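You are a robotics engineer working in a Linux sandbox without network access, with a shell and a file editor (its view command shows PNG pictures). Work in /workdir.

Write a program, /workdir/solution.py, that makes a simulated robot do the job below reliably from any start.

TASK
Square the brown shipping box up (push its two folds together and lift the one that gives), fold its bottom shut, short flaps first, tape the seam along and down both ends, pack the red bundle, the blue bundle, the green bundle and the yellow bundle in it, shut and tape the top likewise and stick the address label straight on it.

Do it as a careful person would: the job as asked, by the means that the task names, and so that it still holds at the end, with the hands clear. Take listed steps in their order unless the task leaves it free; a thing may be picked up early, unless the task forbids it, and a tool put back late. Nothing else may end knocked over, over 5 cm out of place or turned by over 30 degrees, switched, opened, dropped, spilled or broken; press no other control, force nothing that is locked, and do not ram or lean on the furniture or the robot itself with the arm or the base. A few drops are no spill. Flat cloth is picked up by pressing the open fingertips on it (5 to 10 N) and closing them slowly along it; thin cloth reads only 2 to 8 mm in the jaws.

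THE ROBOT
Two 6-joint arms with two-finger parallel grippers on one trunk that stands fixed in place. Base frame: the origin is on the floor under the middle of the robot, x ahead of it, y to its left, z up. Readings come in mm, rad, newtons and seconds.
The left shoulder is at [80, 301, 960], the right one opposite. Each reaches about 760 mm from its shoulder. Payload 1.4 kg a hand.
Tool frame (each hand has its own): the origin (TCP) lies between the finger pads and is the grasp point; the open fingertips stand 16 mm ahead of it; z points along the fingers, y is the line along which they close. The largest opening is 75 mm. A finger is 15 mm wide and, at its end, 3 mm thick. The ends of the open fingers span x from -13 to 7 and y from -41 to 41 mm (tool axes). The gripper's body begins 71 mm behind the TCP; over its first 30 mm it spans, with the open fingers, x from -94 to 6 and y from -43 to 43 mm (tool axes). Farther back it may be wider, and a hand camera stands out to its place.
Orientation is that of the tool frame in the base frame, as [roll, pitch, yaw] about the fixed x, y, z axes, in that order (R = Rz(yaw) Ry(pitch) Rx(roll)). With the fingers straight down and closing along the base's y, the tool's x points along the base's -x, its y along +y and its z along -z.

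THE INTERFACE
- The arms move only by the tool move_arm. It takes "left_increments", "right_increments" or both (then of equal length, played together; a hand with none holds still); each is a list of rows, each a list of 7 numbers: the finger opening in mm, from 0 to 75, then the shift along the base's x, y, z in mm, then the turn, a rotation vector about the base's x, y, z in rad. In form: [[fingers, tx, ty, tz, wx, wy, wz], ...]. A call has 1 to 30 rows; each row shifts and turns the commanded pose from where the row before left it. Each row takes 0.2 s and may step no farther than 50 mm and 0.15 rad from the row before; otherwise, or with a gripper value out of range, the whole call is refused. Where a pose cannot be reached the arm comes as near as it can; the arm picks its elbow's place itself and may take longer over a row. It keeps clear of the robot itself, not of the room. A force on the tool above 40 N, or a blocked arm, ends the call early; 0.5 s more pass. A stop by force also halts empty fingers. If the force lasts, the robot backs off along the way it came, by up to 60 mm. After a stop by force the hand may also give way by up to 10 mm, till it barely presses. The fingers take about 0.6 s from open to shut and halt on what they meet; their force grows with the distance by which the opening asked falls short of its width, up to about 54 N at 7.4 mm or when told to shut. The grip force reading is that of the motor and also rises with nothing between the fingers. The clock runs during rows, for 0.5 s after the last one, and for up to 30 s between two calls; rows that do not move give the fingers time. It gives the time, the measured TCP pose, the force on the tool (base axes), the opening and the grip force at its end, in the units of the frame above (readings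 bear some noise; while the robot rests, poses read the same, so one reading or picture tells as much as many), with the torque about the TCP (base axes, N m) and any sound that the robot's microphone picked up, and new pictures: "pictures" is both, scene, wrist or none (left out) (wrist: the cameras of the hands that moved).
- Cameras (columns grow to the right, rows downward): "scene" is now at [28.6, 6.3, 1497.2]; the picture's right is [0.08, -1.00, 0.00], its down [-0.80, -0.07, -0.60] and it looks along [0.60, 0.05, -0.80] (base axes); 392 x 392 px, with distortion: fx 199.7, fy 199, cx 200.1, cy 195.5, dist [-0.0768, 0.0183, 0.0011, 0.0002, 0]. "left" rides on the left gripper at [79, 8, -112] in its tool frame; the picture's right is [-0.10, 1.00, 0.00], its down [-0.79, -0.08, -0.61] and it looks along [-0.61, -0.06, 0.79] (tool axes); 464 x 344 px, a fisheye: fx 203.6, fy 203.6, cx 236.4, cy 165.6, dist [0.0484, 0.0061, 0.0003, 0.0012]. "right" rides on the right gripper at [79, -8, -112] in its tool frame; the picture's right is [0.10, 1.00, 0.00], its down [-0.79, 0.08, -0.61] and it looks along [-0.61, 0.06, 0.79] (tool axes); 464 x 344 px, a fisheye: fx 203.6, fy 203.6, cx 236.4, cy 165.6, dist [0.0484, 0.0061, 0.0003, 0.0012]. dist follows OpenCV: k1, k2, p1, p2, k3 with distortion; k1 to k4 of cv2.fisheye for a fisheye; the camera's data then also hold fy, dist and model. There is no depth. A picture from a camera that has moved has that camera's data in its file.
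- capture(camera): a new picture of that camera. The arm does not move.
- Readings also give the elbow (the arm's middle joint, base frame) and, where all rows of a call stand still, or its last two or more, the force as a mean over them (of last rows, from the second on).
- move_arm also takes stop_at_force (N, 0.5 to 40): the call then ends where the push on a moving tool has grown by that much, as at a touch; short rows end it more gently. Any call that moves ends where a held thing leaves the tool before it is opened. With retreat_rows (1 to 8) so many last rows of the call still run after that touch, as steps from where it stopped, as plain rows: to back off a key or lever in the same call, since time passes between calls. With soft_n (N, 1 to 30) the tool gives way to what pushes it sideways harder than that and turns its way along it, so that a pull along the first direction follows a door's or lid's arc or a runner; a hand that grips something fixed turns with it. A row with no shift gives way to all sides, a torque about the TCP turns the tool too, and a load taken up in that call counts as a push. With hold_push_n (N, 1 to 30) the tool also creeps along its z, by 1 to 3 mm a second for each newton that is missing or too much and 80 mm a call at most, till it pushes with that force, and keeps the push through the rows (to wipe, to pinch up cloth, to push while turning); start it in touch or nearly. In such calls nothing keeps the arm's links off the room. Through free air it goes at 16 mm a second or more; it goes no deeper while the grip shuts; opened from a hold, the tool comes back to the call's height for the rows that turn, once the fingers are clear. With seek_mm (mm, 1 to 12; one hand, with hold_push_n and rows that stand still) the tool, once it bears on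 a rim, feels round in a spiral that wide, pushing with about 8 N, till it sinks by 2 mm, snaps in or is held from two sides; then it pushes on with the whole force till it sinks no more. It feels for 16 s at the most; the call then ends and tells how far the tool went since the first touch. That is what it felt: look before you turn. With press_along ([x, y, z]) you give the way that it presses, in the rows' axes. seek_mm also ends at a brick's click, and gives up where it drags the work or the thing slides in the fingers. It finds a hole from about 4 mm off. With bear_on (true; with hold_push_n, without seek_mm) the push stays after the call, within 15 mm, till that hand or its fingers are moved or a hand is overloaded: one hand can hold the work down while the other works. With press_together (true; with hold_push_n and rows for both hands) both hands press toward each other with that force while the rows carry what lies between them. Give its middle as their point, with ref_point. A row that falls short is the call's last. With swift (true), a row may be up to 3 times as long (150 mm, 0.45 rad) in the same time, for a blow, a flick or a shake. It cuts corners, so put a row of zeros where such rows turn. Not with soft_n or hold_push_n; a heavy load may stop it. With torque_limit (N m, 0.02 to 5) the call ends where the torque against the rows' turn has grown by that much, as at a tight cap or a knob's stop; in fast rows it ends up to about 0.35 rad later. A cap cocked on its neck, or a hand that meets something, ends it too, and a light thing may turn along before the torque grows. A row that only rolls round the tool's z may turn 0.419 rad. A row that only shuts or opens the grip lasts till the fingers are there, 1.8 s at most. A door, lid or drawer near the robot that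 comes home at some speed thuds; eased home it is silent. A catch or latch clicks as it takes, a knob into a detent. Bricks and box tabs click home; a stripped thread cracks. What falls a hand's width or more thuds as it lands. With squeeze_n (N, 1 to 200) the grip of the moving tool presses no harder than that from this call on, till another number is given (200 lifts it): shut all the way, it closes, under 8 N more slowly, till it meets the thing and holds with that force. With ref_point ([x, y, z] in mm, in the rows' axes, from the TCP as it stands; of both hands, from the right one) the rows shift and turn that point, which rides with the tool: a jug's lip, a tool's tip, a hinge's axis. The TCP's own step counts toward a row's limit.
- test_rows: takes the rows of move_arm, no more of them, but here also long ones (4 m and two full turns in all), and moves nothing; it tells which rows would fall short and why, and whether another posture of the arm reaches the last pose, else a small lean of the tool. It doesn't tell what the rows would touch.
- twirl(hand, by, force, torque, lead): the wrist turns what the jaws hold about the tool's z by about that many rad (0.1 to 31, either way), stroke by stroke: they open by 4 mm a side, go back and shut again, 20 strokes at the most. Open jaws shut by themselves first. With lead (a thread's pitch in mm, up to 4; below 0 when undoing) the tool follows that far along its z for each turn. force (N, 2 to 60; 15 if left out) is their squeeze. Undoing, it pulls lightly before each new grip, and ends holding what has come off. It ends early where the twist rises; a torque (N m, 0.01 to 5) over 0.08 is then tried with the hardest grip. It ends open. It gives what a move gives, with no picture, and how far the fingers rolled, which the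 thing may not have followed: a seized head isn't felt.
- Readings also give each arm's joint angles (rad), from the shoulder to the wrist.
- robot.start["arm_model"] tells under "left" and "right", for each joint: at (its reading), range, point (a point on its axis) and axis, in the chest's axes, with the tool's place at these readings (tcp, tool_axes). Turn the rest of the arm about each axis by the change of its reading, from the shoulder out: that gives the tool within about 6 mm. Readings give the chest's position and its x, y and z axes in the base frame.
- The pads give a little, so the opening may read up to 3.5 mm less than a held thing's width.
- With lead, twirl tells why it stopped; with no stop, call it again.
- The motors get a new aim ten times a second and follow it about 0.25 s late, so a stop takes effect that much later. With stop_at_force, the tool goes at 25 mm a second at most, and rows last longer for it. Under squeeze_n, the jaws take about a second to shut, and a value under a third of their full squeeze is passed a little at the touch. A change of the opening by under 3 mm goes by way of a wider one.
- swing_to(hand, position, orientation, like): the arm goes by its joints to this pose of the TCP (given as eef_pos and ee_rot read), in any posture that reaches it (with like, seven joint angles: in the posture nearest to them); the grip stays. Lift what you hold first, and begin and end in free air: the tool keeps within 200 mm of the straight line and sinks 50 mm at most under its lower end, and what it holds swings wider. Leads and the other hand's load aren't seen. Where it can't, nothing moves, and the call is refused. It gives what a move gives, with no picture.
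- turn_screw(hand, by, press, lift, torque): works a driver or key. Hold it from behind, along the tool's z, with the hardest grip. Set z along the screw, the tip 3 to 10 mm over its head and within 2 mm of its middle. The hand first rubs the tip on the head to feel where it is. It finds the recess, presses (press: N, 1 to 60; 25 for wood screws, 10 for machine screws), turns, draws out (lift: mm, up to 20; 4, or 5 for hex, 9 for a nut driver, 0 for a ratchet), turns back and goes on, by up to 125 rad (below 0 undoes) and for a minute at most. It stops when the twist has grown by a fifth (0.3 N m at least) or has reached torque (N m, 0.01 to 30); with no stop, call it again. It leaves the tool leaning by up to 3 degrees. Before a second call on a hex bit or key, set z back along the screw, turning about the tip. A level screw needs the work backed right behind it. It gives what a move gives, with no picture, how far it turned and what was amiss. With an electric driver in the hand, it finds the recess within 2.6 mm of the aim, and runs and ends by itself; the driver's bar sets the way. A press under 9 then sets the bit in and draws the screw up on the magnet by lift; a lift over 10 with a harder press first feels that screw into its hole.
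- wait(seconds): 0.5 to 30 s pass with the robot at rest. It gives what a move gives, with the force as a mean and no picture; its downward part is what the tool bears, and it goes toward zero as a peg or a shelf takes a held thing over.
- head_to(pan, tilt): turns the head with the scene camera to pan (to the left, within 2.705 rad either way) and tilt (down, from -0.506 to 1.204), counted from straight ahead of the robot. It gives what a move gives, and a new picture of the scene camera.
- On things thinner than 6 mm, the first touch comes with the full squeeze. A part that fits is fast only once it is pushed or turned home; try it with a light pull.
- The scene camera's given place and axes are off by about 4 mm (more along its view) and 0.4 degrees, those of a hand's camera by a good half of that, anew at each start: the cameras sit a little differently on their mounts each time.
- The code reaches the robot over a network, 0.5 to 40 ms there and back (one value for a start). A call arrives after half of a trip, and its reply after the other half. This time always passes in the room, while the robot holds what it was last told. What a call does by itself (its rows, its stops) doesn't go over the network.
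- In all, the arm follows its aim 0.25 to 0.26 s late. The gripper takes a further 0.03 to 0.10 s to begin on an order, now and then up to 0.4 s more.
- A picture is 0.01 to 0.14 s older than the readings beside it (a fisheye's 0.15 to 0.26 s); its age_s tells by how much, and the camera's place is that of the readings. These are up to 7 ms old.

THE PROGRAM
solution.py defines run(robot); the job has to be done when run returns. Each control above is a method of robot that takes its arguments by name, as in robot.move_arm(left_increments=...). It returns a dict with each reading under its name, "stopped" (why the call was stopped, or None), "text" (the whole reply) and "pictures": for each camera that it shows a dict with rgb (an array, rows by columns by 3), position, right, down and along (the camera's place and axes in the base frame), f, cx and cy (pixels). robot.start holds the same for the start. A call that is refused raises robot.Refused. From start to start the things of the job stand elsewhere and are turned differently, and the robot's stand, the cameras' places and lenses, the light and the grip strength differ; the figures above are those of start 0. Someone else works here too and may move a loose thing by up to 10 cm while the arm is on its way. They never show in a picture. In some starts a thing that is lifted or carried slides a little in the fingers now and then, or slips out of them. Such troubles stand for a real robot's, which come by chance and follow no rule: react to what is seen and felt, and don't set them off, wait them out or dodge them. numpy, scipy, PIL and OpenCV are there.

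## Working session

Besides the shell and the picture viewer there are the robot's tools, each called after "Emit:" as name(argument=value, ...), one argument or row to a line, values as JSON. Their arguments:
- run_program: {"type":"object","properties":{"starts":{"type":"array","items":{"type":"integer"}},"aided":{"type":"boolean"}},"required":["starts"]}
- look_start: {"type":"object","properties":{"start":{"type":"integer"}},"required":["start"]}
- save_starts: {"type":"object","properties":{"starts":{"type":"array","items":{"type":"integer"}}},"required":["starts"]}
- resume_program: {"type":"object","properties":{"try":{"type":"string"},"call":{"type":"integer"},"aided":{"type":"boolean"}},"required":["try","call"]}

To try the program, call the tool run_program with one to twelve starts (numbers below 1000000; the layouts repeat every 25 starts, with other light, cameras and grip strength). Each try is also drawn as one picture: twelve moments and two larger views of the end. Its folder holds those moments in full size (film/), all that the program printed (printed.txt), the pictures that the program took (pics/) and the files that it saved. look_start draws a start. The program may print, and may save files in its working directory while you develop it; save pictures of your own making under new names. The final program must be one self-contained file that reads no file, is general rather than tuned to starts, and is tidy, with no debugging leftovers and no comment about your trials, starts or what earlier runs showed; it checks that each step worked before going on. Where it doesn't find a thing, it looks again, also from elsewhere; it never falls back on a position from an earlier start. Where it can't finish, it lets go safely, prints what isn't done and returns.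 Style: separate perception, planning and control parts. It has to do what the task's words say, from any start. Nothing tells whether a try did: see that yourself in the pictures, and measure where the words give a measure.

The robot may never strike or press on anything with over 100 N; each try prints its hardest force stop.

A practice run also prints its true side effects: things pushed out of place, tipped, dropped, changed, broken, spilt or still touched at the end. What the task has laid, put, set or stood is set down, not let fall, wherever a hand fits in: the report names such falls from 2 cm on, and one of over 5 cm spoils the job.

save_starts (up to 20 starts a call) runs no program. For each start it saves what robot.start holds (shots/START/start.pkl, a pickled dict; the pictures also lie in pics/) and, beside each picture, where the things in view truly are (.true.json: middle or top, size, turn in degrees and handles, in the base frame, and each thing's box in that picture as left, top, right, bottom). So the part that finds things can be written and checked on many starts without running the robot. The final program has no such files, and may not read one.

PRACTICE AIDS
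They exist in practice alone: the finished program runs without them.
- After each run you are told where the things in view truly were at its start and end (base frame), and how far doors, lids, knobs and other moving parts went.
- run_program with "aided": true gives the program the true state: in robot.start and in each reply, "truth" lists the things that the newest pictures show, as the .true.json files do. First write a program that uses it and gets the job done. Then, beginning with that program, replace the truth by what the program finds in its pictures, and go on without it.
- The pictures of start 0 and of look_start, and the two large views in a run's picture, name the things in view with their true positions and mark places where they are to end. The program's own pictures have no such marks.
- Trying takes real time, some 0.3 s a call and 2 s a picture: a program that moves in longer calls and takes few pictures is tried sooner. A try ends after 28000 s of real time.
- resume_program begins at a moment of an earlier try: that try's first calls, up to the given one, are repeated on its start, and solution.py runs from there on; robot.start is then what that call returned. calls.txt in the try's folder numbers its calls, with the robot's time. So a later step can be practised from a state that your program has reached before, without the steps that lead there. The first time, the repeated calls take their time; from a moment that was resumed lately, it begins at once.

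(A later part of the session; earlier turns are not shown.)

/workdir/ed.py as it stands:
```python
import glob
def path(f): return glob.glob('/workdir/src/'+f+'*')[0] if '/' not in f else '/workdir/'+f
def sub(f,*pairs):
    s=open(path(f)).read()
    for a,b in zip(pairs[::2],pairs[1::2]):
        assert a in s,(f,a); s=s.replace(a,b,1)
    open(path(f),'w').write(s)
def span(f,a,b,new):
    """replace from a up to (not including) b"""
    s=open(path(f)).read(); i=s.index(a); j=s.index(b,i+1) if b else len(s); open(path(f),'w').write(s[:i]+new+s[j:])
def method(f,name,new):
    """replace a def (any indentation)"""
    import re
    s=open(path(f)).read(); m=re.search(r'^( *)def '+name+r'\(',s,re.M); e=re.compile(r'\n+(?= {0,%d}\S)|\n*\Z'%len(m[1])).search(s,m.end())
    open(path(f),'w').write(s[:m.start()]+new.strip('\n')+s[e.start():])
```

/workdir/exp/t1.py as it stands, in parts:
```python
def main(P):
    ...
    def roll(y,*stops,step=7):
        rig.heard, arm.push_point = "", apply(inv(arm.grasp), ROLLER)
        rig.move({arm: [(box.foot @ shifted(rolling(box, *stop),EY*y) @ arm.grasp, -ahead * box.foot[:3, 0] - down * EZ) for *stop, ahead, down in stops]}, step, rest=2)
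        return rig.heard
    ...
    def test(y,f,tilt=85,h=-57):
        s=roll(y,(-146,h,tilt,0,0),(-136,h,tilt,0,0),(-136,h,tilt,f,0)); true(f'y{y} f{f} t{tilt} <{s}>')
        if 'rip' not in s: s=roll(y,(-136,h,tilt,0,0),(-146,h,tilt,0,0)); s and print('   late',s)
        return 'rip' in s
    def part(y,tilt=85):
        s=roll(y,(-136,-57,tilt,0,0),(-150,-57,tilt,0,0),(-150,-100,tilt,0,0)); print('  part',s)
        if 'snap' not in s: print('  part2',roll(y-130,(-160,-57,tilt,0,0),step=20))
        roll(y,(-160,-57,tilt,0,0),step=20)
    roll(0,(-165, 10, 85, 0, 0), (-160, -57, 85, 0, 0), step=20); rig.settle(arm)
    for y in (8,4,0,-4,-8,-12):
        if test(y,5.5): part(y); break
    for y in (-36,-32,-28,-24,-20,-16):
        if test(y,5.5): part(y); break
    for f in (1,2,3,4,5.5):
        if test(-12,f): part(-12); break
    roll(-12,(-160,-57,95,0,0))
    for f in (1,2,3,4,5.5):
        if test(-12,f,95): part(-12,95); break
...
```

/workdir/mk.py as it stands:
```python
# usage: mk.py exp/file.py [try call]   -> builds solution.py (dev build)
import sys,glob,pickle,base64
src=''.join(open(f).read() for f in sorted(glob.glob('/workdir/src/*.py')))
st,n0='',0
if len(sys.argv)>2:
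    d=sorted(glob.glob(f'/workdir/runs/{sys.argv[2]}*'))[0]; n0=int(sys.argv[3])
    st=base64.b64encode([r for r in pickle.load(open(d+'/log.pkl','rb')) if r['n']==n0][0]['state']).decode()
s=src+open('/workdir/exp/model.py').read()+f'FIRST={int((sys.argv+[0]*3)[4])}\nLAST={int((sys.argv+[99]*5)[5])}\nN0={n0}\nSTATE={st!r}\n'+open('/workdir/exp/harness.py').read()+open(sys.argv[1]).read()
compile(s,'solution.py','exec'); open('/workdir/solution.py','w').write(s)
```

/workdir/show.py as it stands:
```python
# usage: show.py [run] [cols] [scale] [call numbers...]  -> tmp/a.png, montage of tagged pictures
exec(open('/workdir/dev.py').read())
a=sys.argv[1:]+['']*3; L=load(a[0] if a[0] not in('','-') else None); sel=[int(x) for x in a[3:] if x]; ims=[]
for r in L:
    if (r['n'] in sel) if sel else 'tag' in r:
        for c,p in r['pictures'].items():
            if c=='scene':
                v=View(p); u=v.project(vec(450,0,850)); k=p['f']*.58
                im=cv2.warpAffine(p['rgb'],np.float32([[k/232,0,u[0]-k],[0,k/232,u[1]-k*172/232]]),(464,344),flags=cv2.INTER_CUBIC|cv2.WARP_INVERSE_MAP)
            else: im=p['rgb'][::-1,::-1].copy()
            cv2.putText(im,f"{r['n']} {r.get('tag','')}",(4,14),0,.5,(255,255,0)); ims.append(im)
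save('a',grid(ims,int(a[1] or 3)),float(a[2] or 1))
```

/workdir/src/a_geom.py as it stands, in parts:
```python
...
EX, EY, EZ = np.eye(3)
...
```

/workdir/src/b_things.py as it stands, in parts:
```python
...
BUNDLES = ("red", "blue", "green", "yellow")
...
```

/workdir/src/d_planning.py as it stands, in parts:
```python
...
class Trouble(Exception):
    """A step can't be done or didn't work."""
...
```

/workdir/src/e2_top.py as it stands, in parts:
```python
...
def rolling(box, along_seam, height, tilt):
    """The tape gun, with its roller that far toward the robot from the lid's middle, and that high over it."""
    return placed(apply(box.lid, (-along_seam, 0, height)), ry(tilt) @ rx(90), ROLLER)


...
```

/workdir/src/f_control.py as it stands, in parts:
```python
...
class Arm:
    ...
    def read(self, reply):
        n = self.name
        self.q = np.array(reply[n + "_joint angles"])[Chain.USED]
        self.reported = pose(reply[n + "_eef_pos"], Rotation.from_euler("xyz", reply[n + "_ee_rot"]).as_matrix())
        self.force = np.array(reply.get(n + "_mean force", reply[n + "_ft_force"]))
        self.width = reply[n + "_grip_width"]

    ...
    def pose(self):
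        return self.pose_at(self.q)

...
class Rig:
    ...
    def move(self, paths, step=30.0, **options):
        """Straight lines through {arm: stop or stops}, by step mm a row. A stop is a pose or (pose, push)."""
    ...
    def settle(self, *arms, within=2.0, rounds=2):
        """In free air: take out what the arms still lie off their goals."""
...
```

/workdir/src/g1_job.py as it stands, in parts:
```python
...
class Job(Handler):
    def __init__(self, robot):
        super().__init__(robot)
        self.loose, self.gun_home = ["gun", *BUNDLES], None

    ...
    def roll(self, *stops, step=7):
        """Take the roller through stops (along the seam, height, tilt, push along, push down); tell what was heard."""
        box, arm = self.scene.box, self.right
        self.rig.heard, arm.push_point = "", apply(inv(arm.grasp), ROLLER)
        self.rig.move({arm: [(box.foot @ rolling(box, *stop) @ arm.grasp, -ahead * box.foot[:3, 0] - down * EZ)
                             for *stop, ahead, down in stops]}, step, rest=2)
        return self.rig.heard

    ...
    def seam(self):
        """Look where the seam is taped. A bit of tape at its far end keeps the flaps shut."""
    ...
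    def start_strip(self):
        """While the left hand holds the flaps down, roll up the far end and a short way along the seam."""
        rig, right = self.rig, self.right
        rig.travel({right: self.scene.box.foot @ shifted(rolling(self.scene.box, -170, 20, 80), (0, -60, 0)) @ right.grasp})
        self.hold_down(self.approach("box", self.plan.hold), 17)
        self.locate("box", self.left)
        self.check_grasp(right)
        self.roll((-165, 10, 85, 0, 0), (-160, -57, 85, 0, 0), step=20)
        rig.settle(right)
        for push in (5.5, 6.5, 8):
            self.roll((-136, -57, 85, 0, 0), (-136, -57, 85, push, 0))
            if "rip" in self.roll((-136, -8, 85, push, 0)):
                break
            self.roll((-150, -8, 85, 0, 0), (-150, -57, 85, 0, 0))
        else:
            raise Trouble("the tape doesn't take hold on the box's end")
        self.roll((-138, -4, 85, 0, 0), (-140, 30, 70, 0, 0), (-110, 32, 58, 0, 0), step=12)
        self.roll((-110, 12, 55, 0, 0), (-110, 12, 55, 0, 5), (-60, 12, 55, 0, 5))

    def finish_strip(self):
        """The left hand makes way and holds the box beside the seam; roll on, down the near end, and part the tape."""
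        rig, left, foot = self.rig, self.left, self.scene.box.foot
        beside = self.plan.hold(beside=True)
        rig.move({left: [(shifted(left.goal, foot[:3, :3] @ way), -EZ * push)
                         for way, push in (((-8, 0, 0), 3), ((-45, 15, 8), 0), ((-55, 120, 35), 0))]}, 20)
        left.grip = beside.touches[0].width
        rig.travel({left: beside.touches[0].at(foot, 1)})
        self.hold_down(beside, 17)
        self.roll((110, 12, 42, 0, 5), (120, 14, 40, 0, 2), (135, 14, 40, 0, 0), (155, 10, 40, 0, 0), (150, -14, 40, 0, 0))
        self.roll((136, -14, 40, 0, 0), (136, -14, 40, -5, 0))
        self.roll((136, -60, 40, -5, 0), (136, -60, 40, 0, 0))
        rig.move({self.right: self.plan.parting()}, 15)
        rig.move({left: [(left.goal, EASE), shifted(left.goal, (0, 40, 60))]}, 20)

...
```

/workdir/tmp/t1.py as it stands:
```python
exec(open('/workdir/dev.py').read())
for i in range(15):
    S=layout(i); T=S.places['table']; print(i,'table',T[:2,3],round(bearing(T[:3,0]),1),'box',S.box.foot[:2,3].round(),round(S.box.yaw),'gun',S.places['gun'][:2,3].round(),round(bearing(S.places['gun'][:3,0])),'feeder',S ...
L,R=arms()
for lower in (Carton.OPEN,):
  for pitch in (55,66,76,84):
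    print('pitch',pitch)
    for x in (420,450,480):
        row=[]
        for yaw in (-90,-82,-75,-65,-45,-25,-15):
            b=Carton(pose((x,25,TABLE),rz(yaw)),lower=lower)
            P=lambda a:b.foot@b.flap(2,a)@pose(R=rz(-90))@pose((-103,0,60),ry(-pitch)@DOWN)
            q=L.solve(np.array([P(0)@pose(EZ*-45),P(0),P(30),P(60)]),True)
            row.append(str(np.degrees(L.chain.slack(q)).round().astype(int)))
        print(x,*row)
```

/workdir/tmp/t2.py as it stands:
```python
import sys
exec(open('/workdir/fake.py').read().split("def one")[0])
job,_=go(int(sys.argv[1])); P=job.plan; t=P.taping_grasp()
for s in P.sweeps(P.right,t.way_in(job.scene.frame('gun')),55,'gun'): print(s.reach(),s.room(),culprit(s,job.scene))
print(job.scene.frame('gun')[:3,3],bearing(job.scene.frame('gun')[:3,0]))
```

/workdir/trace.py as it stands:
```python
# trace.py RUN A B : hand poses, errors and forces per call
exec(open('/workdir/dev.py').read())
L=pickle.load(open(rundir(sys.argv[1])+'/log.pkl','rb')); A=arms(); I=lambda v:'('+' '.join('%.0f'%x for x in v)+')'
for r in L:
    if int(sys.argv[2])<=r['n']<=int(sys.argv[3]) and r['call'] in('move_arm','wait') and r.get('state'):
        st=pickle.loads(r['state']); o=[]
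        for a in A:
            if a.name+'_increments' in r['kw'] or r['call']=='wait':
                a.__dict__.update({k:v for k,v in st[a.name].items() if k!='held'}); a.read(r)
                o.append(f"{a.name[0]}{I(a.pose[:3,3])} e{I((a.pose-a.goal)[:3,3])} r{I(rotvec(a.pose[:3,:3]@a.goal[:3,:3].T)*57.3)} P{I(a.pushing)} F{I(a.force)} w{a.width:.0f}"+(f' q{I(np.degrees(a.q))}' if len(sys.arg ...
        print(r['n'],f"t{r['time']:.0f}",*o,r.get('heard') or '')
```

```bash
cd /workdir && cut -c1-170 runs/050_start10/out.txt
```

```text
[177] y8 f5.5 t85 <> centre [171.  18. 152.] handle [142.  15. 243.] foot 867.0 yaw -5.0 92 model [130.   7. -56.] kb90 fb89 lb90 lw88 rb90 tilt90
[180] y4 f5.5 t85 <> centre [170.  17. 153.] handle [141.  13. 243.] foot 868.0 yaw -6.0 92 model [130.   6. -55.] kb90 fb89 lb90 lw88 rb90 tilt90
[183] y0 f5.5 t85 <> centre [169.  12. 151.] handle [140.   9. 242.] foot 866.0 yaw -6.0 92 model [129.   2. -57.] kb90 fb89 lb90 lw88 rb90 tilt90
  [185] ! heard: rip
[186] y-4 f5.5 t85 <rip> centre [168.   9. 150.] handle [140.   6. 240.] foot 865.0 yaw -6.0 92 model [130.  -3. -58.] kb90 fb89 lb90 lw88 rb90 tilt90
  [187] ! heard: snap
  part snap
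[190] y-36 f5.5 t85 <> centre [169. -24. 147.] handle [142. -27. 238.] foot 863.0 yaw -8.0 92 model [128. -37. -60.] kb90 fb89 lb90 lw88 rb90 tilt90
[193] y-32 f5.5 t85 <> centre [170. -22. 143.] handle [142. -24. 234.] foot 859.0 yaw -10.0 91 model [128. -35. -65.] kb90 fb89 lb90 lw88 rb90 tilt90
[196] y-28 f5.5 t85 <> centre [170. -17. 143.] handle [143. -20. 234.] foot 859.0 yaw -9.0 91 model [129. -30. -64.] kb90 fb90 lb90 lw88 rb90 tilt90
[199] y-24 f5.5 t85 <> centre [170. -14. 143.] handle [143. -17. 234.] foot 859.0 yaw -10.0 91 model [129. -27. -64.] kb90 fb90 lb90 lw88 rb90 tilt90
[202] y-20 f5.5 t85 <> centre [170. -11. 144.] handle [142. -13. 235.] foot 860.0 yaw -10.0 91 model [128. -23. -63.] kb90 fb90 lb90 lw88 rb90 tilt90
[205] y-16 f5.5 t85 <> centre [170.  -6. 144.] handle [143.  -8. 235.] foot 860.0 yaw -9.0 92 model [128. -18. -63.] kb90 fb90 lb90 lw88 rb90 tilt90
[208] y-12 f1 t85 <> centre [170.  -1. 143.] handle [142.  -4. 234.] foot 859.0 yaw -8.0 92 model [133. -15. -65.] kb90 fb90 lb90 lw88 rb90 tilt90
[211] y-12 f2 t85 <> centre [170.  -3. 145.] handle [143.  -5. 236.] foot 861.0 yaw -9.0 92 model [131. -16. -64.] kb90 fb90 lb90 lw88 rb90 tilt90
[214] y-12 f3 t85 <> centre [171.  -2. 145.] handle [143.  -4. 236.] foot 861.0 yaw -8.0 92 model [131. -14. -62.] kb90 fb90 lb90 lw88 rb90 tilt90
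[217] y-12 f4 t85 <> centre [171.  -2. 144.] handle [144.  -5. 235.] foot 860.0 yaw -9.0 92 model [131. -14. -63.] kb90 fb90 lb90 lw88 rb90 tilt90
[220] y-12 f5.5 t85 <> centre [171.  -2. 142.] handle [143.  -4. 233.] foot 858.0 yaw -9.0 92 model [129. -13. -65.] kb90 fb90 lb90 lw88 rb90 tilt90
[224] y-12 f1 t95 <> centre [195.  -1. 138.] handle [183.  -4. 232.] foot 856.0 yaw 128.0 92 model [133. -13. -62.] kb90 fb90 lb90 lw88 rb90 tilt90
[227] y-12 f2 t95 <> centre [195.  -2. 137.] handle [183.  -5. 231.] foot 855.0 yaw 132.0 92 model [133. -14. -63.] kb90 fb90 lb90 lw88 rb90 tilt90
[230] y-12 f3 t95 <> centre [195.  -2. 134.] handle [184.  -3. 229.] foot 852.0 yaw 137.0 91 model [132. -14. -64.] kb90 fb90 lb90 lw88 rb90 tilt90
[233] y-12 f4 t95 <> centre [195.  -1. 136.] handle [183.  -4. 231.] foot 854.0 yaw 132.0 92 model [131. -13. -63.] kb90 fb90 lb90 lw88 rb90 tilt90
[236] y-12 f5.5 t95 <> centre [194.  -2. 137.] handle [183.  -5. 231.] foot 855.0 yaw 133.0 92 model [130. -14. -62.] kb90 fb90 lb90 lw88 rb90 tilt90
[240] top f4 <> centre [ 40.  -1. 209.] handle [-28.  -3. 274.] foot 923.0 yaw -21.0 91 model [ 83. -18.   1.] kb90 fb90 lb90 lw88 rb90 tilt90
  [241] ! heard: rip
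[242] top f6 <rip> centre [ 40.  -1. 209.] handle [-28.  -3. 274.] foot 923.0 yaw -21.0 91 model [ 82. -19.   1.] kb90 fb90 lb90 lw88 rb90 tilt90
[244] top f9 <> centre [ 40.  -1. 209.] handle [-28.  -3. 274.] foot 923.0 yaw -21.0 91 model [ 80. -19.  -1.] kb90 fb90 lb90 lw88 rb90 tilt90
  [245] ! heard: rip
rip
[246] end centre [  6.  -2. 208.] handle [-63.  -2. 273.] foot 923.0 yaw -21.0 91 model [ 48. -19.   2.] kb90 fb90 lb90 lw88 rb90 tilt90
END call 246 real 187 cpu 1
```

```bash
cd /workdir && python3 - <<'E'
s=open('exp/t1.py').read()
s=s[:s.index('    for y in (8,4')]+'''    for h in (-76,-70,-66,-62,-58,-54,-50):
        if test(-12,7.5,90,h): part(-12,90); break
    for f in (2,3,4,5,6,7):
        if test(-12,f,90,-40): part(-12,90); break
    for y in (-36,-32,-28,-24,-20,-16):
        if test(y,7.5,90,-28): part(y,90); break
    for f in (3,4,5,6,7.5):
        if test(-12,f,90,-40): part(-12,90); break
'''
open('exp/t2.py','w').write(s)
E
python3 mk.py exp/t2.py 049_start10 172
```

```text
(no output)
```

Emit:
resume_program(
  try="049_start10",
  call=172,
  aided=true,
)

```text
start 10: the program ran to its end; ended at 368 s after 55 calls; force stops 0; side effects: ct back bottom is still touched; ct front bottom is still touched; ct gun is still touched; ct gun does not stay where it was left; picture: runs/051_start10/film.png
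truly, at the start (base frame, mm): brown shipping box middle [461.0, 156.0, 742.0], turned -91.0 degrees; red bundle middle [490.0, 344.0, 757.0], turned -180.0 degrees; brown shipping box inside top [417.0, 156.0, 828.0], turned -91.0 degrees; blue bundle middle [501.0, 522.0, 757.0], turned 48.0 degrees; green bundle middle [676.0, 424.0, 757.0], turned -177.0 degrees; yellow bundle middle [659.0, 504.0, 757.0], turned 171.0 degrees; address label middle [416.0, -378.0, 815.0], turned -126.0 degrees; brown shipping box back bottom flap middle [365.0, -13.0, 752.0], turned to 0.0 degrees (shut 90.0, open 0.0); brown shipping box front bottom flap middle [367.0, 157.0, 742.0], turned to 0.0 degrees (shut 90.0, open 0.0); brown shipping box back wall middle [459.0, -14.0, 752.0], turned to 178.0 degrees (shut 90.0, open 0.0); brown shipping box left bottom flap middle [372.0, 192.0, 749.0], turned to 0.0 degrees (shut 90.0, open 0.0); brown shipping box left wall middle [462.0, 191.0, 749.0], turned to 2.0 degrees (shut 90.0, open 0.0); brown shipping box back top flap middle [553.0, -15.0, 752.0], turned to 0.0 degrees (shut 90.0, open 0.0); brown shipping box front top flap middle [555.0, 155.0, 742.0], turned to 0.0 degrees (shut 90.0, open 0.0); brown shipping box left top flap middle [552.0, 190.0, 749.0], turned to 0.0 degrees (shut 90.0, open 0.0); blue tape gun middle [538.0, -222.0, 769.0], turned -1.0 degrees
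truly, at the end (base frame, mm): brown shipping box middle [411.0, -38.0, 876.0], turned -22.0 degrees; red bundle middle [343.0, 464.0, 757.0], turned -121.0 degrees; brown shipping box inside top [444.0, 43.0, 921.0], turned -22.0 degrees; blue bundle middle [501.0, 522.0, 757.0], turned 48.0 degrees; green bundle middle [676.0, 424.0, 757.0], turned -177.0 degrees; yellow bundle middle [659.0, 504.0, 757.0], turned 171.0 degrees; address label middle [416.0, -378.0, 815.0], turned -126.0 degrees; brown shipping box left bottom flap middle [373.0, 70.0, 923.0], turned to 90.0 degrees (shut 90.0, open 0.0); brown shipping box left wall middle [334.0, 88.0, 876.0], turned to 87.7 degrees (shut 90.0, open 0.0); blue tape gun middle [634.0, -31.0, 1023.0], turned 23.0 degrees; brown shipping box front bottom flap middle [427.0, 2.0, 927.0], turned to 90.0 degrees (shut 90.0, open 0.0); brown shipping box back bottom flap middle [466.0, 81.0, 927.0], turned to 90.3 degrees (shut 90.0, open 0.0); brown shipping box back wall middle [483.0, 120.0, 876.0], turned to 92.3 degrees (shut 90.0, open 0.0); brown shipping box left top flap middle [334.0, 88.0, 786.0], turned to 0.0 degrees (shut 90.0, open 0.0); brown shipping box right bottom flap middle [520.0, 13.0, 923.0], turned to 90.0 degrees (shut 90.0, open 0.0); brown shipping box front top flap middle [410.0, -38.0, 783.0], turned to -0.5 degrees (shut 90.0, open 0.0)
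truly, parts that move: brown shipping box back bottom flap turns from 90 (shut) to 0 (open) degrees: 0 at the start, 0 to 90.3 on the way, 90.3 at the end; brown shipping box front bottom flap turns from 90 (shut) to 0 (open) degrees: 0 at the start, 0 to 90 on the way, 90 at the end; brown shipping box back wall turns from 90 (shut) to 0 (open) degrees: 178 at the start, 92.3 to 178 on the way, 92.3 at the end; brown shipping box left bottom flap turns from 90 (shut) to 0 (open) degrees: 0 at the start, 0 to 90 on the way, 90 at the end; brown shipping box left wall turns from 90 (shut) to 0 (open) degrees: 2 at the start, 2 to 87.7 on the way, 87.7 at the end; brown shipping box back top flap turns from 90 (shut) to 0 (open) degrees: 0 at the start, 0 to 0 on the way, 0 at the end; brown shipping box front top flap turns from 90 (shut) to 0 (open) degrees: 0 at the start, -0.5 to 0 on the way, -0.5 at the end; brown shipping box left top flap turns from 90 (shut) to 0 (open) degrees: 0 at the start, 0 to 0 on the way, 0 at the end
```

```bash
cd /workdir && cut -c1-130 runs/051_start10/out.txt
```

```text
[177] y-12 f7.5 t90 <> centre [182.  -1. 127.] handle [163.  -4. 220.] foot 847.0 yaw 27.0 92 model [127. -12. -76.] kb90 fb89 lb9
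[180] y-12 f7.5 t90 <> centre [183.  -0. 134.] handle [163.  -3. 227.] foot 854.0 yaw 30.0 92 model [127. -11. -69.] kb90 fb89 lb9
[183] y-12 f7.5 t90 <> centre [182.  -1. 135.] handle [163.  -3. 228.] foot 855.0 yaw 24.0 92 model [126. -12. -69.] kb90 fb89 lb9
[186] y-12 f7.5 t90 <> centre [182.  -2. 137.] handle [162.  -4. 230.] foot 857.0 yaw 23.0 92 model [126. -12. -66.] kb90 fb89 lb9
[189] y-12 f7.5 t90 <> centre [182.  -2. 142.] handle [163.  -4. 235.] foot 862.0 yaw 26.0 92 model [126. -13. -61.] kb90 fb89 lb9
  [191] ! heard: rip
[192] y-12 f7.5 t90 <rip> centre [182.  -2. 144.] handle [163.  -4. 237.] foot 865.0 yaw 28.0 92 model [127. -13. -59.] kb90 fb89 
  [193] ! heard: snap
  part snap
[196] y-12 f2 t90 <> centre [182.  -2. 158.] handle [163.  -4. 251.] foot 878.0 yaw 23.0 92 model [131. -14. -46.] kb90 fb90 lb90 
[199] y-12 f3 t90 <> centre [183.  -3. 158.] handle [162.  -5. 251.] foot 879.0 yaw 24.0 92 model [131. -15. -46.] kb90 fb90 lb90 
[202] y-12 f4 t90 <> centre [182.  -3. 160.] handle [162.  -6. 253.] foot 880.0 yaw 24.0 92 model [130. -14. -43.] kb90 fb90 lb90 
  [204] ! heard: rip
[205] y-12 f5 t90 <rip> centre [182.  -2. 158.] handle [163.  -4. 251.] foot 878.0 yaw 24.0 92 model [129. -13. -46.] kb90 fb90 lb
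  [206] ! heard: snap
  part snap
[209] y-36 f7.5 t90 <> centre [180. -25. 173.] handle [161. -28. 265.] foot 892.0 yaw 22.0 92 model [127. -36. -31.] kb90 fb90 lb9
[212] y-32 f7.5 t90 <> centre [181. -23. 170.] handle [161. -24. 263.] foot 890.0 yaw 16.0 91 model [126. -34. -33.] kb90 fb90 lb9
  [214] ! heard: rip
[215] y-28 f7.5 t90 <rip> centre [182. -17. 168.] handle [164. -19. 261.] foot 888.0 yaw 28.0 91 model [126. -28. -35.] kb90 fb90 
  [216] ! heard: snap
  part snap
[219] y-12 f3 t90 <> centre [182.  -1. 159.] handle [163.  -3. 252.] foot 879.0 yaw 24.0 92 model [131. -13. -45.] kb90 fb90 lb90 
[222] y-12 f4 t90 <> centre [183.  -3. 159.] handle [163.  -4. 252.] foot 879.0 yaw 27.0 92 model [130. -14. -45.] kb90 fb90 lb90 
  [224] ! heard: rip
[225] y-12 f5 t90 <rip> centre [183.  -3. 158.] handle [163.  -4. 251.] foot 879.0 yaw 22.0 91 model [130. -14. -45.] kb90 fb90 lb
  [226] ! heard: snap
  part snap
END call 227 real 147 cpu 1
```

```bash
cd /workdir
python3 - <<'E'
exec(open('/workdir/ed.py').read())
sub('g1', '''        self.loose, self.gun_home = ["gun", *BUNDLES], None''','''        self.loose, self.gun_home, self.lane = ["gun", *BUNDLES], None, 0.0''',
'''        self.rig.move({arm: [(box.foot @ rolling(box, *stop) @ arm.grasp, -ahead * box.foot[:3, 0] - down * EZ)
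''','''        lane = box.foot @ pose(EY * self.lane)
        self.rig.move({arm: [(lane @ rolling(box, *stop) @ arm.grasp, -ahead * lane[:3, 0] - down * EZ)
''')
span('g1','        self.roll((-165, 10, 85, 0, 0)','    def finish_strip','''        self.lane = -7.0        # the gun's head sags that far in the jaws as it is lifted
        self.roll((-165, 10, 87, 0, 0), (-160, -46, 87, 0, 0), step=20)
        rig.settle(right)
        for self.lane, height, push in ((-7, -46, 6.5), (-7, -38, 7.5), (-17, -40, 7.5), (4, -40, 7.5)):
            if "rip" in self.roll((-148, height, 87, 0, 0), (-136, height, 87, 0, 0), (-136, height, 87, push, 0)):
                break
        else:
            raise Trouble("the tape doesn't take hold on the box's end")
        self.roll((-136, -17, 87, 6.5, 0), (-136, -16, 87, 0, 0))
        self.roll((-140, -4, 85, 0, 0), (-140, 30, 70, 0, 0), (-110, 32, 58, 0, 0), (-110, 20, 55, 0, 0),
                  (-110, 12, 55, 0, 1), (-110, 12, 55, 0, 6.5), step=12)
        self.roll((-60, 12, 55, 0, 6.5))

''')
sub('g1','self.roll((110, 12, 42, 0, 5), (120, 14, 40, 0, 2)','self.roll((110, 12, 42, 0, 6.5), (116, 14, 40, 0, 2)','(136, -14, 40, -5, 0))','(136, -14, 40, -6.5, 0))','(136, -60, 40, -5, 0)','(136, -60, 40, -6.5, 0)')
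E
python3 trace.py 049_start7 366 411; python3 show.py 049_start7 3 1 353 372 389 392 411
```

```text
366 t588 l(423 145 957) e(9 -1 -2) r(-1 -2 0) P(0 0 0) F(-3 2 -1) w46 
368 t593 l(401 203 896) e(-2 4 -3) r(1 1 -0) P(0 0 0) F(3 1 1) w0 r(431 -158 899) e(-4 -0 0) r(-0 0 0) P(0 0 0) F(0 0 2) w0 
370 t594 l(403 203 896) e(0 5 -3) r(1 0 -0) P(0 0 0) F(3 2 1) w0 r(434 -159 899) e(-3 -0 0) r(-0 -0 -0) P(0 0 0) F(-3 1 0) w0 
371 t594 l(402 201 896) e(-1 3 -3) r(1 0 0) P(0 0 0) F(3 2 1) w0 r(438 -158 899) e(0 0 0) r(0 -0 0) P(0 0 0) F(-4 1 -0) w0 
372 t595 l(403 199 897) e(0 1 -1) r(0 0 0) P(0 0 0) F(3 2 -0) w0 
373 t601 l(419 114 801) e(-1 4 1) r(0 0 0) P(-1 3 -2) F(-3 -0 2) w0 r(411 -55 836) e(-8 -10 -8) r(-2 2 -1) P(0 -2 -7) F(-2 -0 5) w0 
374 t606 l(420 115 801) e(-1 5 1) r(1 0 0) P(-1 3 -2) F(-3 -1 2) w0 r(410 -54 835) e(-8 -10 -8) r(-2 2 -1) P(0 -2 -7) F(-2 0 5) w0 
375 t609 l(426 101 892) e(3 3 -2) r(0 0 0) P(0 0 0) F(3 -1 0) w0 r(410 -50 838) e(-8 -6 -9) r(-2 2 -0) P(0 -1 -3) F(3 2 2) w0 
377 t610 l(500 186 931) e(4 5 -1) r(0 0 0) P(0 0 0) F(-4 -0 -2) w34 
379 t612 l(502 186 933) e(2 5 0) r(0 -0 1) P(0 0 0) F(-5 -1 0) w34 
380 t612 l(502 184 933) e(2 3 1) r(0 0 0) P(0 0 0) F(-4 -1 -0) w34 
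381 t613 l(502 182 933) e(1 1 0) r(0 0 -0) P(0 0 0) F(-2 0 -0) w34 
382 t614 l(505 137 904) e(-3 -3 0) r(-1 1 -1) P(0 0 0) F(2 0 1) w34 
383 t616 l(507 138 904) e(-0 -2 -0) r(-0 -0 -0) P(0 0 0) F(-0 1 2) w3 
384 t621 l(454 130 870) e(-3 -1 -4) r(-1 3 -0) P(0 0 0) F(0 0 6) w3 
385 t624 r(435 -195 899) e(0 -2 2) r(-0 -0 -1) P(0 0 0) F(-4 1 -0) w0 
386 t628 l(364 115 893) e(1 -1 0) r(-1 -0 -0) P(0 0 0) F(1 -3 0) w3 
387 t629 l(363 116 891) e(-1 1 -2) r(-0 1 -1) P(0 0 0) F(1 -3 -1) w34 
388 t630 l(320 112 923) e(5 -6 5) r(-2 -0 -1) P(0 0 0) F(1 -3 0) w34 
391 t637 l(465 123 910) e(-1 3 -3) r(0 1 -0) P(0 0 0) F(6 1 0) w0 r(356 -100 902) e(-3 -2 -0) r(0 0 0) P(0 0 0) F(4 1 -0) w0 
393 t638 l(466 121 910) e(-0 3 -3) r(0 0 -1) P(0 0 0) F(5 1 0) w0 r(358 -102 903) e(-4 -1 1) r(0 -0 -0) P(0 0 0) F(-2 0 -1) w0 
394 t638 l(467 120 913) e(1 2 -0) r(0 0 0) P(0 0 0) F(7 1 1) w0 r(361 -102 904) e(-1 -1 2) r(0 -0 -0) P(0 0 0) F(-4 -0 -1) w0 
395 t639 r(363 -100 905) e(1 1 2) r(0 -0 0) P(0 0 0) F(-3 -0 -1) w0 
396 t643 l(457 79 893) e(19 26 32) r(-1 -2 5) P(-0 -0 -7) F(-0 14 22) w0 r(396 -71 892) e(5 -31 -9) r(-5 1 -5) P(1 2 -1) F(-10 -16 8) w0 
397 t646 l(458 100 902) e(2 1 1) r(0 -0 0) P(0 0 0) F(-5 -1 -1) w0 r(370 -83 900) e(-3 -5 -6) r(-1 1 -1) P(0 0 0) F(3 1 -0) w0 
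398 t648 l(458 99 902) e(2 1 1) r(0 -0 0) P(0 0 0) F(-4 -0 0) w14 r(370 -82 901) e(-3 -4 -5) r(-1 1 -0) P(0 0 0) F(2 1 -1) w14 
399 t650 l(465 128 956) e(3 1 2) r(0 -1 0) P(0 0 0) F(-6 -2 -1) w14 r(339 -118 939) e(0 -0 3) r(1 -1 -0) P(0 0 0) F(2 2 1) w14 
400 t655 l(200 561 999) e(0 1 -2) r(-0 -0 -0) P(0 0 0) F(1 2 1) w14 r(196 -562 1001) e(-4 -2 1) r(-0 -0 0) P(0 0 0) F(-2 3 -2) w14 
402 t660 l(481 96 913) e(2 1 0) r(0 -0 -0) P(0 0 0) F(-7 -0 -1) w0 r(349 -114 902) e(-3 -2 -1) r(0 0 -0) P(0 0 0) F(3 1 -0) w0 
404 t661 l(481 96 913) e(1 1 0) r(0 0 -1) P(0 0 0) F(-7 -0 -0) w0 r(349 -112 903) e(-3 -1 -0) r(0 -0 0) P(0 0 0) F(3 1 -0) w0 
405 t662 r(349 -112 902) e(-3 -1 -0) r(0 -0 0) P(0 0 0) F(1 0 -1) w0 
406 t663 r(349 -112 902) e(-2 -1 -1) r(-0 -0 -0) P(0 0 0) F(-2 -1 1) w0 
407 t666 l(450 43 852) e(5 9 -9) r(2 -0 1) P(-0 -0 -7) F(2 7 15) w0 r(390 -62 902) e(3 -9 2) r(-1 -1 -2) P(1 2 -1) F(-9 -10 7) w0 
408 t669 l(444 44 843) e(-1 11 -18) r(4 1 1) P(-0 -0 -7) F(0 -0 3) w0 r(385 -37 823) e(-30 -22 -38) r(-6 7 -0) P(0 0 -7) F(-2 -2 0) w0 
409 t674 l(444 44 842) e(-2 11 -19) r(4 1 1) P(-0 -0 -7) F(0 -0 4) w0 r(385 -37 824) e(-29 -21 -37) r(-6 7 -0) P(0 0 -7) F(-2 -2 1) w0 
410 t676 l(470 77 898) e(3 2 -2) r(1 -0 0) P(0 0 0) F(-5 0 -0) w0 r(382 -55 897) e(-5 -2 -3) r(-0 1 -0) P(0 0 0) F(3 3 -0) w0 
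```

View /workdir/tmp/a.png

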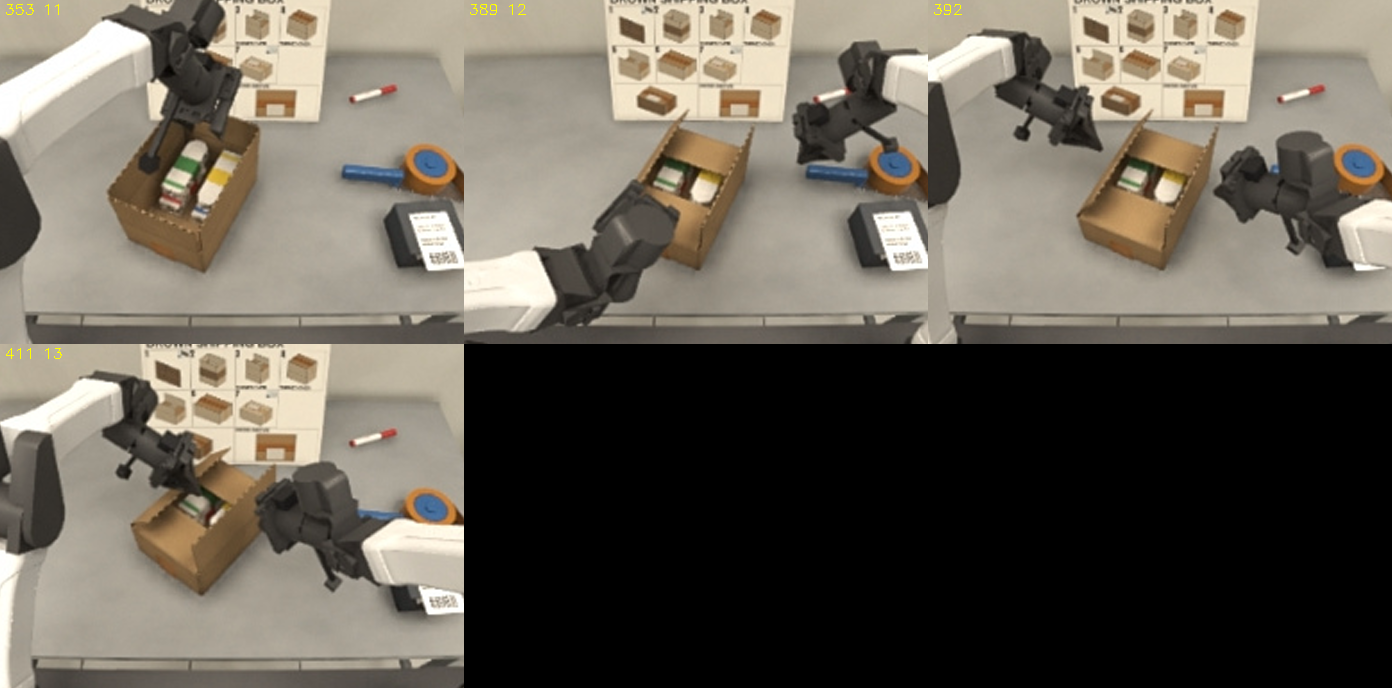

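```bash
cd /workdir && cat src/c1_match.py; cat src/d_planning.py
```

```text
# ============================================================================
# Perception: finding things by their coloured outlines
# ============================================================================
def climb(merit, start, steps, rounds=5):
    """Pattern search for the values with the highest merit."""
    best = np.array(start, float)
    top = merit(best)
    moves = np.diag(np.array(steps, float))
    moves = [*moves, *(a + s * b for i, a in enumerate(moves) for b in moves[:i] for s in (1, -1))]
    for scale in 0.5 ** np.arange(rounds):
        for _ in range(12):
            before = top
            for move, sign in product(moves, (1, -1)):
                trial = best + sign * scale * move
                value = merit(trial)
                if value > top:
                    best, top = trial, value
            if top == before:
                break
    return best


class Overlay:
    """Lays coloured parts over a patch and tells how well they fit."""

    def __init__(self, patch, parts):
        self.patch = patch
        self.colours = sorted({p.colour for p in parts if p.colour})
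        self.evidence = [patch.evidence(c) for c in self.colours]

    def masks(self, parts, place):
        canvas = np.zeros_like(self.patch.clear)
        for part in parts:
            if part.colour:
                self.patch.paint(canvas, apply(place, part.corners()), 1 + self.colours.index(part.colour))
        return [canvas == 1 + k for k in range(len(self.colours))]

    def merit(self, parts, place):
        return sum(e[m].sum() for e, m in zip(self.evidence, self.masks(parts, place)))

    def tally(self, parts, place):
        """Pixel counts: of the thing, of it in view, of the right colour there, and of that colour just around it."""
        masks = self.masks(parts, place)
        whole = np.any(masks, axis=0)
        size = 2 * int(0.07 * math.sqrt(whole.sum())) + 3
        around = (cv2.dilate(whole.astype(np.uint8), np.ones((size, size))) > 0) & ~whole
        return (whole.sum(), self.patch.clear[whole].sum(), sum((e[m] > 0).sum() for e, m in zip(self.evidence, masks)),
                sum((e[around] > 0).sum() for e, c in zip(self.evidence, self.colours) if c != "dark"))


class Sighting:
    """A thing fitted into views, starting from a guess. Shape gives its parts for any further unknowns."""

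    def __init__(self, views, shape, guess, hidden_by=(), unknowns=(), steps=()):
        parts = shape(*unknowns)
        corners = np.vstack([p.corners() for p in parts if p.colour])
        middle, radius = (corners.max(0) + corners.min(0)) / 2, np.linalg.norm(np.ptp(corners, axis=0)) / 2
        centre, half = apply(guess, middle), 1.25 * radius + 40
        overlays = [Overlay(Patch(v, pose(centre, aim(v.pose[:3, 3] - centre, EX + 0.01 * EY)), (half, half), half / 110,
                                  hidden_by), parts) for v in views]
        start, steps = vec(0, 0, 0, *unknowns), vec(8, 8, deg(8 / radius), *steps)

        def guessed(v):
            return shape(*v[3:]), guess @ pose(middle + (v[0], v[1], 0), rz(v[2])) @ pose(-middle)

        def merit(v):
            thing = guessed(v)
            return sum(o.merit(*thing) for o in overlays) - 3 * np.abs((v - start) / steps).sum()

        best = climb(merit, start, steps)
        parts, self.place = guessed(best)
        self.unknowns = best[3:]
        whole, clear, inside, spilt = np.array([o.tally(parts, self.place) for o in overlays], float).T
        self.shown = (clear / np.maximum(whole, 1)).max()
        self.worth = ramp(self.shown, 0.05, 0.35) * inside.sum() / max((clear + spilt).sum(), 1)     # 1 is perfect


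def likely_places(view, parts, guess, half_size, turns, hidden_by=(), count=4):
    """The places, within half_size of a guess, at which the parts best cover their colours."""
    frame = pose(guess[:3, 3])
    overlay = Overlay(Patch(view, frame, half_size, 4.0, hidden_by), parts)
    found = []
    for turn in turns:
        place = nudged(guess, 0, 0, turn)
        masks = overlay.masks(parts, place)
        x, y, w, h = cv2.boundingRect(np.any(masks, axis=0).astype(np.uint8))
        merit = sum(cv2.matchTemplate(e, m[y:y + h, x:x + w].astype(np.float32), cv2.TM_CCORR) / max(m.sum(), 1)
                    for e, m in zip(overlay.evidence, masks))
        _, top, _, (u, v) = cv2.minMaxLoc(merit)
        found.append((top, nudged(place, 4.0 * (u - x), 4.0 * (v - y), 0)))
    places = []
    for _, place in sorted(found, key=lambda f: -f[0]):
        if all(np.greater(gap(place, better), (70, 0.4)).any() for better in places):
            places.append(place)
    return places[:count]


def along(segments, count):
    """Points spread over segments, and the segments' directions there."""
    segments = np.asarray(segments, float)
    s = np.linspace(0.04, 0.96, count)[:, None]
    points = segments[:, :1] * (1 - s) + segments[:, 1:] * s
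    return points.reshape(-1, 3), np.repeat([unit(b - a) for a, b in segments], count, axis=0)


def edge_pixels(view, points, directions, camera=None):
    """Where edge points show, and the picture's direction toward the edge's left (seen from above or the front)."""
    pixels = view.project(points, camera)
    tangent = view.project(points + directions, camera) - pixels
    return pixels, tangent[..., ::-1] * (1, -1) / (np.linalg.norm(tangent, axis=-1, keepdims=True) + 1e-9)


def contrast(view, points, directions, blur):
    """By what share the picture is brighter on the left of each edge point than on its right."""
    shade = cv2.GaussianBlur(np.log(view.balanced.mean(-1) + 20), (0, 0), blur)
    pixels, left = edge_pixels(view, points, directions)
    a, b = pixels + 1.3 * blur * left, pixels - 1.3 * blur * left
    return (lookup(shade, a) - lookup(shade, b)) * lookup(view.clear, a) * lookup(view.clear, b)


LEAFLET_EDGES = along([LEAFLET.corners()[list(ends)] for ends in ((2, 0), (0, 1), (1, 3), (3, 2))], 16)


def find_leaflet(view):
    """The foot of the instruction card that leans behind the box."""
    points, directions = LEAFLET_EDGES
    feet = lattice(np.arange(540, 920, 5), np.arange(-300, 350, 5), [TABLE])
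    turns = range(-20, 21, 2)
    merit = np.array([np.clip(contrast(view, points @ rz(t).T + feet[:, None], directions @ rz(t).T, 1.0), -0.15, 0.15)
                      .mean(1) for t in turns])
    turn, foot = np.unravel_index(merit.argmax(), merit.shape)
    return pose(feet[foot], rz(turns[turn]))


def find_table(view):
    """The middle of the table's front edge: the farthest long line across, and between its two side edges."""
    def strength(segments, places):
        points, directions = along(segments, 50)
        rows = np.array([apply(T, points) for T in places]), np.array([directions @ T[:3, :3].T for T in places])
        return np.minimum(np.abs(contrast(view, *rows, 0.7)), 0.1).mean(1) / 0.1

    places = [pose((x, 0, TABLE), rz(turn)) for x in range(160, 420, 3) for turn in np.arange(-14, 14.1, 0.5)]
    front = strength([((0, -520, 0), (0, 520, 0))], places)
    farthest = max(T[0, 3] for T, s in zip(places, front) if s > 0.75 * front.max())
    edge = max(zip(places, front), key=lambda f: f[1] * (f[0][0, 3] > farthest - 7))[0]
    places = [edge @ pose(EY * y) for y in range(-220, 221, 4)]
    return places[strength([((20, y, 0), (700, y, 0)) for y in (-650, 650)], places).argmax()]


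# ============================================================================
# Planning: reach, clearance and routes
# ============================================================================
class Trouble(Exception):
    """A step can't be done or didn't work."""


class NoRoom(Trouble):
    """No plan was found; nothing has moved."""


class Spoilt(Trouble):
    """Trying again won't mend it."""


ROOMY = 25.0                        # more clearance than this is of no further use, mm
MM_PER_RAD = 160.0                  # makes a joint's slack comparable to a clearance


def clearance(points, radii, blocks):
    """The least distance between balls (last axis) and blocks."""
    least = np.full(points.shape[:-2], 3 * ROOMY)
    low, high = points.reshape(-1, 3).min(0) - 100, points.reshape(-1, 3).max(0) + 100
    for block in blocks:
        corners = block.corners()
        if (corners.max(0) > low).all() and (corners.min(0) < high).all():
            least = np.minimum(least, (block.distance(points) - radii).min(-1))
    return least


def arm_clearance(arm, track, blocks, width=None, held=None):
    """How far the arm stays from the blocks, the robot's body and itself, at each posture of the track."""
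    points, radii = arm.outline(track, width, held)
    hand = points[:, len(LIMB_RADII):]
    upper_arm = np.array([cdist(h, p[:6]).min() for h, p in zip(hand, points)]) - LIMB_RADII[0]
    return np.minimum(upper_arm, clearance(points[:, 3:], radii[3:], blocks + BODY))


def arms_apart(arm, track, other, other_track):
    (a, ra), (b, rb) = arm.outline(track), other.outline(other_track)
    b = np.broadcast_to(b, (len(a),) + b.shape[1:])
    return np.array([(cdist(p, q) - ra[:, None] - rb).min() for p, q in zip(a, b)]) - 10


class Sweep:
    """Tool poses that an arm has to reach without touching the blocks."""

    def __init__(self, arm, poses, width, blocks=(), held=(), allow=0.0, gain=1.0):
        self.arm, self.width, self.blocks, self.held = arm, width, list(blocks), held
        self.allow, self.gain = allow, gain     # for blocks that have to be approached closely
        self.track = arm.solve(np.array(poses), rough=True)

    def reach(self):
        return MM_PER_RAD * self.arm.chain.slack(self.track).min()

    def room(self):
        track = self.track - self.arm.sag(self.track)
        return self.gain * (self.allow + arm_clearance(self.arm, track, self.blocks, self.width, self.held).min())


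def best_few(options, count, least=3.0):
    """Of options (plan, cost, sweeps), those with the most reach and room to spare for their cost: (merit, plan)."""
    reached = [(min(ROOMY, *(s.reach() for s in sweeps)), cost, plan, sweeps) for plan, cost, sweeps in options]
    best, bar = [], -np.inf
    for spare, cost, plan, sweeps in sorted(reached, key=lambda r: r[1] - r[0]):
        for sweep in sweeps:
            if spare >= least and spare - cost > bar:
                spare = min(spare, sweep.room())
        if spare >= least and spare - cost > bar:
            best = sorted(best + [(spare - cost, plan)], key=lambda b: -b[0])[:count]
            bar = best[-1][0] if len(best) == count else bar
    return best


def choose(options, what):
    for _, plan in best_few(options, 1):
        return plan
    raise NoRoom(f"there is no room or reach to {what}")


def joint_track(arm, postures):
    """Straight through postures in joint space, in steps that fit a row."""
    track = [postures[0]]
    for a, b in zip(postures, postures[1:]):
        way = arm.pose_at(np.linspace(a, b, 9))
        far, turn = 8 * np.max([gap(A, B) for A, B in zip(way, way[1:])], axis=0)
        track += list(np.linspace(a, b, 1 + max(1, math.ceil(max(far / 44, turn / 0.13))))[1:])
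    return np.array(track)


def detours(arm, start, end):
    """Lists of via postures, the shortest first."""
    A, B = arm.pose_at(start), arm.pose_at(end)
    yield []
    for back, up in ((40, 0), (0, 50), (50, 50), (90, 20), (30, 110), (80, 130), (30, 200)):
        a, b = (arm.nearest(shifted(T, EZ * up - back * T[:3, 2])) for T in (A, B))
        yield from ([a], [b], [a, b])
    random = np.random.default_rng(0)
    for spread in np.linspace(0.15, 0.9, 250):
        a, b = (arm.nearest(shifted(T, (EZ * random.random() - T[:3, 2] * random.random()) * 90)) for T in (A, B))
        s = random.uniform(0.2, 0.8)
        middle = (1 - s) * a + s * b + spread * (random.normal(size=6) * 0.7 + (0, -0.5, -0.2, 0, 0, 0))
        yield [a, np.clip(middle, arm.chain.lo + 0.1, arm.chain.hi - 0.1), b]


def easing(arm, track, room):
    """By how much a track beats the clearance that it should gain on leaving its ends."""
    way = np.r_[0, np.cumsum(np.linalg.norm(np.diff(arm.pose_at(track)[:, :3, 3], axis=0), axis=1))]
    wanted = np.minimum(ROOMY, np.minimum(min(room[0], 15) + 0.12 * way, min(room[-1], 15) + 0.12 * (way[-1] - way)))
    return (room - wanted).min() + 3


def route(arm, start, end, blocks, other=None, other_posture=None):
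    """A joint track that keeps clear of the blocks and the other arm, or None."""
    for vias in detours(arm, start, end):
        track = joint_track(arm, [start, *vias, end])
        for probe in (track, resampled(track, 3 * len(track))):
            if easing(arm, probe, arm_clearance(arm, probe, blocks)) < 0:
                break
        else:
            if other is None or easing(arm, track, arms_apart(arm, track, other, other_posture[None])) >= 0:
                return track
    return None


def resampled(track, count):
    s = np.linspace(0, len(track) - 1, count)
    return np.column_stack([np.interp(s, np.arange(len(track)), joint) for joint in track.T])


def routes(arms, ends, blocks):
    """Stages ({arm: track}) that take the arms to their end postures: together if they can, else in turn."""
    left, right = (ends.get(arm, arm.aimed)[None] for arm in arms)
    if arms_apart(arms[0], left, arms[1], right)[0] < 0:
        raise NoRoom("the arms would meet")
    if len(ends) == 2:
        tracks = {arm: route(arm, arm.aimed, end, blocks) for arm, end in ends.items()}
        if all(t is not None for t in tracks.values()):
            count = max(len(t) for t in tracks.values())
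            (a, ta), (b, tb) = ((arm, resampled(t, count)) for arm, t in tracks.items())
            apart = arms_apart(a, ta, b, tb)
            if apart.min() >= min(ROOMY, apart[0] - 3, apart[-1] - 3):
                return [{a: ta, b: tb}]
    for first, second in (arms, arms[::-1]):
        stages = []
        for arm, other, posture in ((first, second, second.aimed), (second, first, ends.get(first, first.aimed))):
            if arm in ends:
                stages.append({arm: route(arm, arm.aimed, ends[arm], blocks, other, posture)})
                if stages[-1][arm] is None:
                    break
        else:
            return stages
    raise NoRoom("there is no free way for the " + " and the ".join(a.name for a in ends) + " arm")
```

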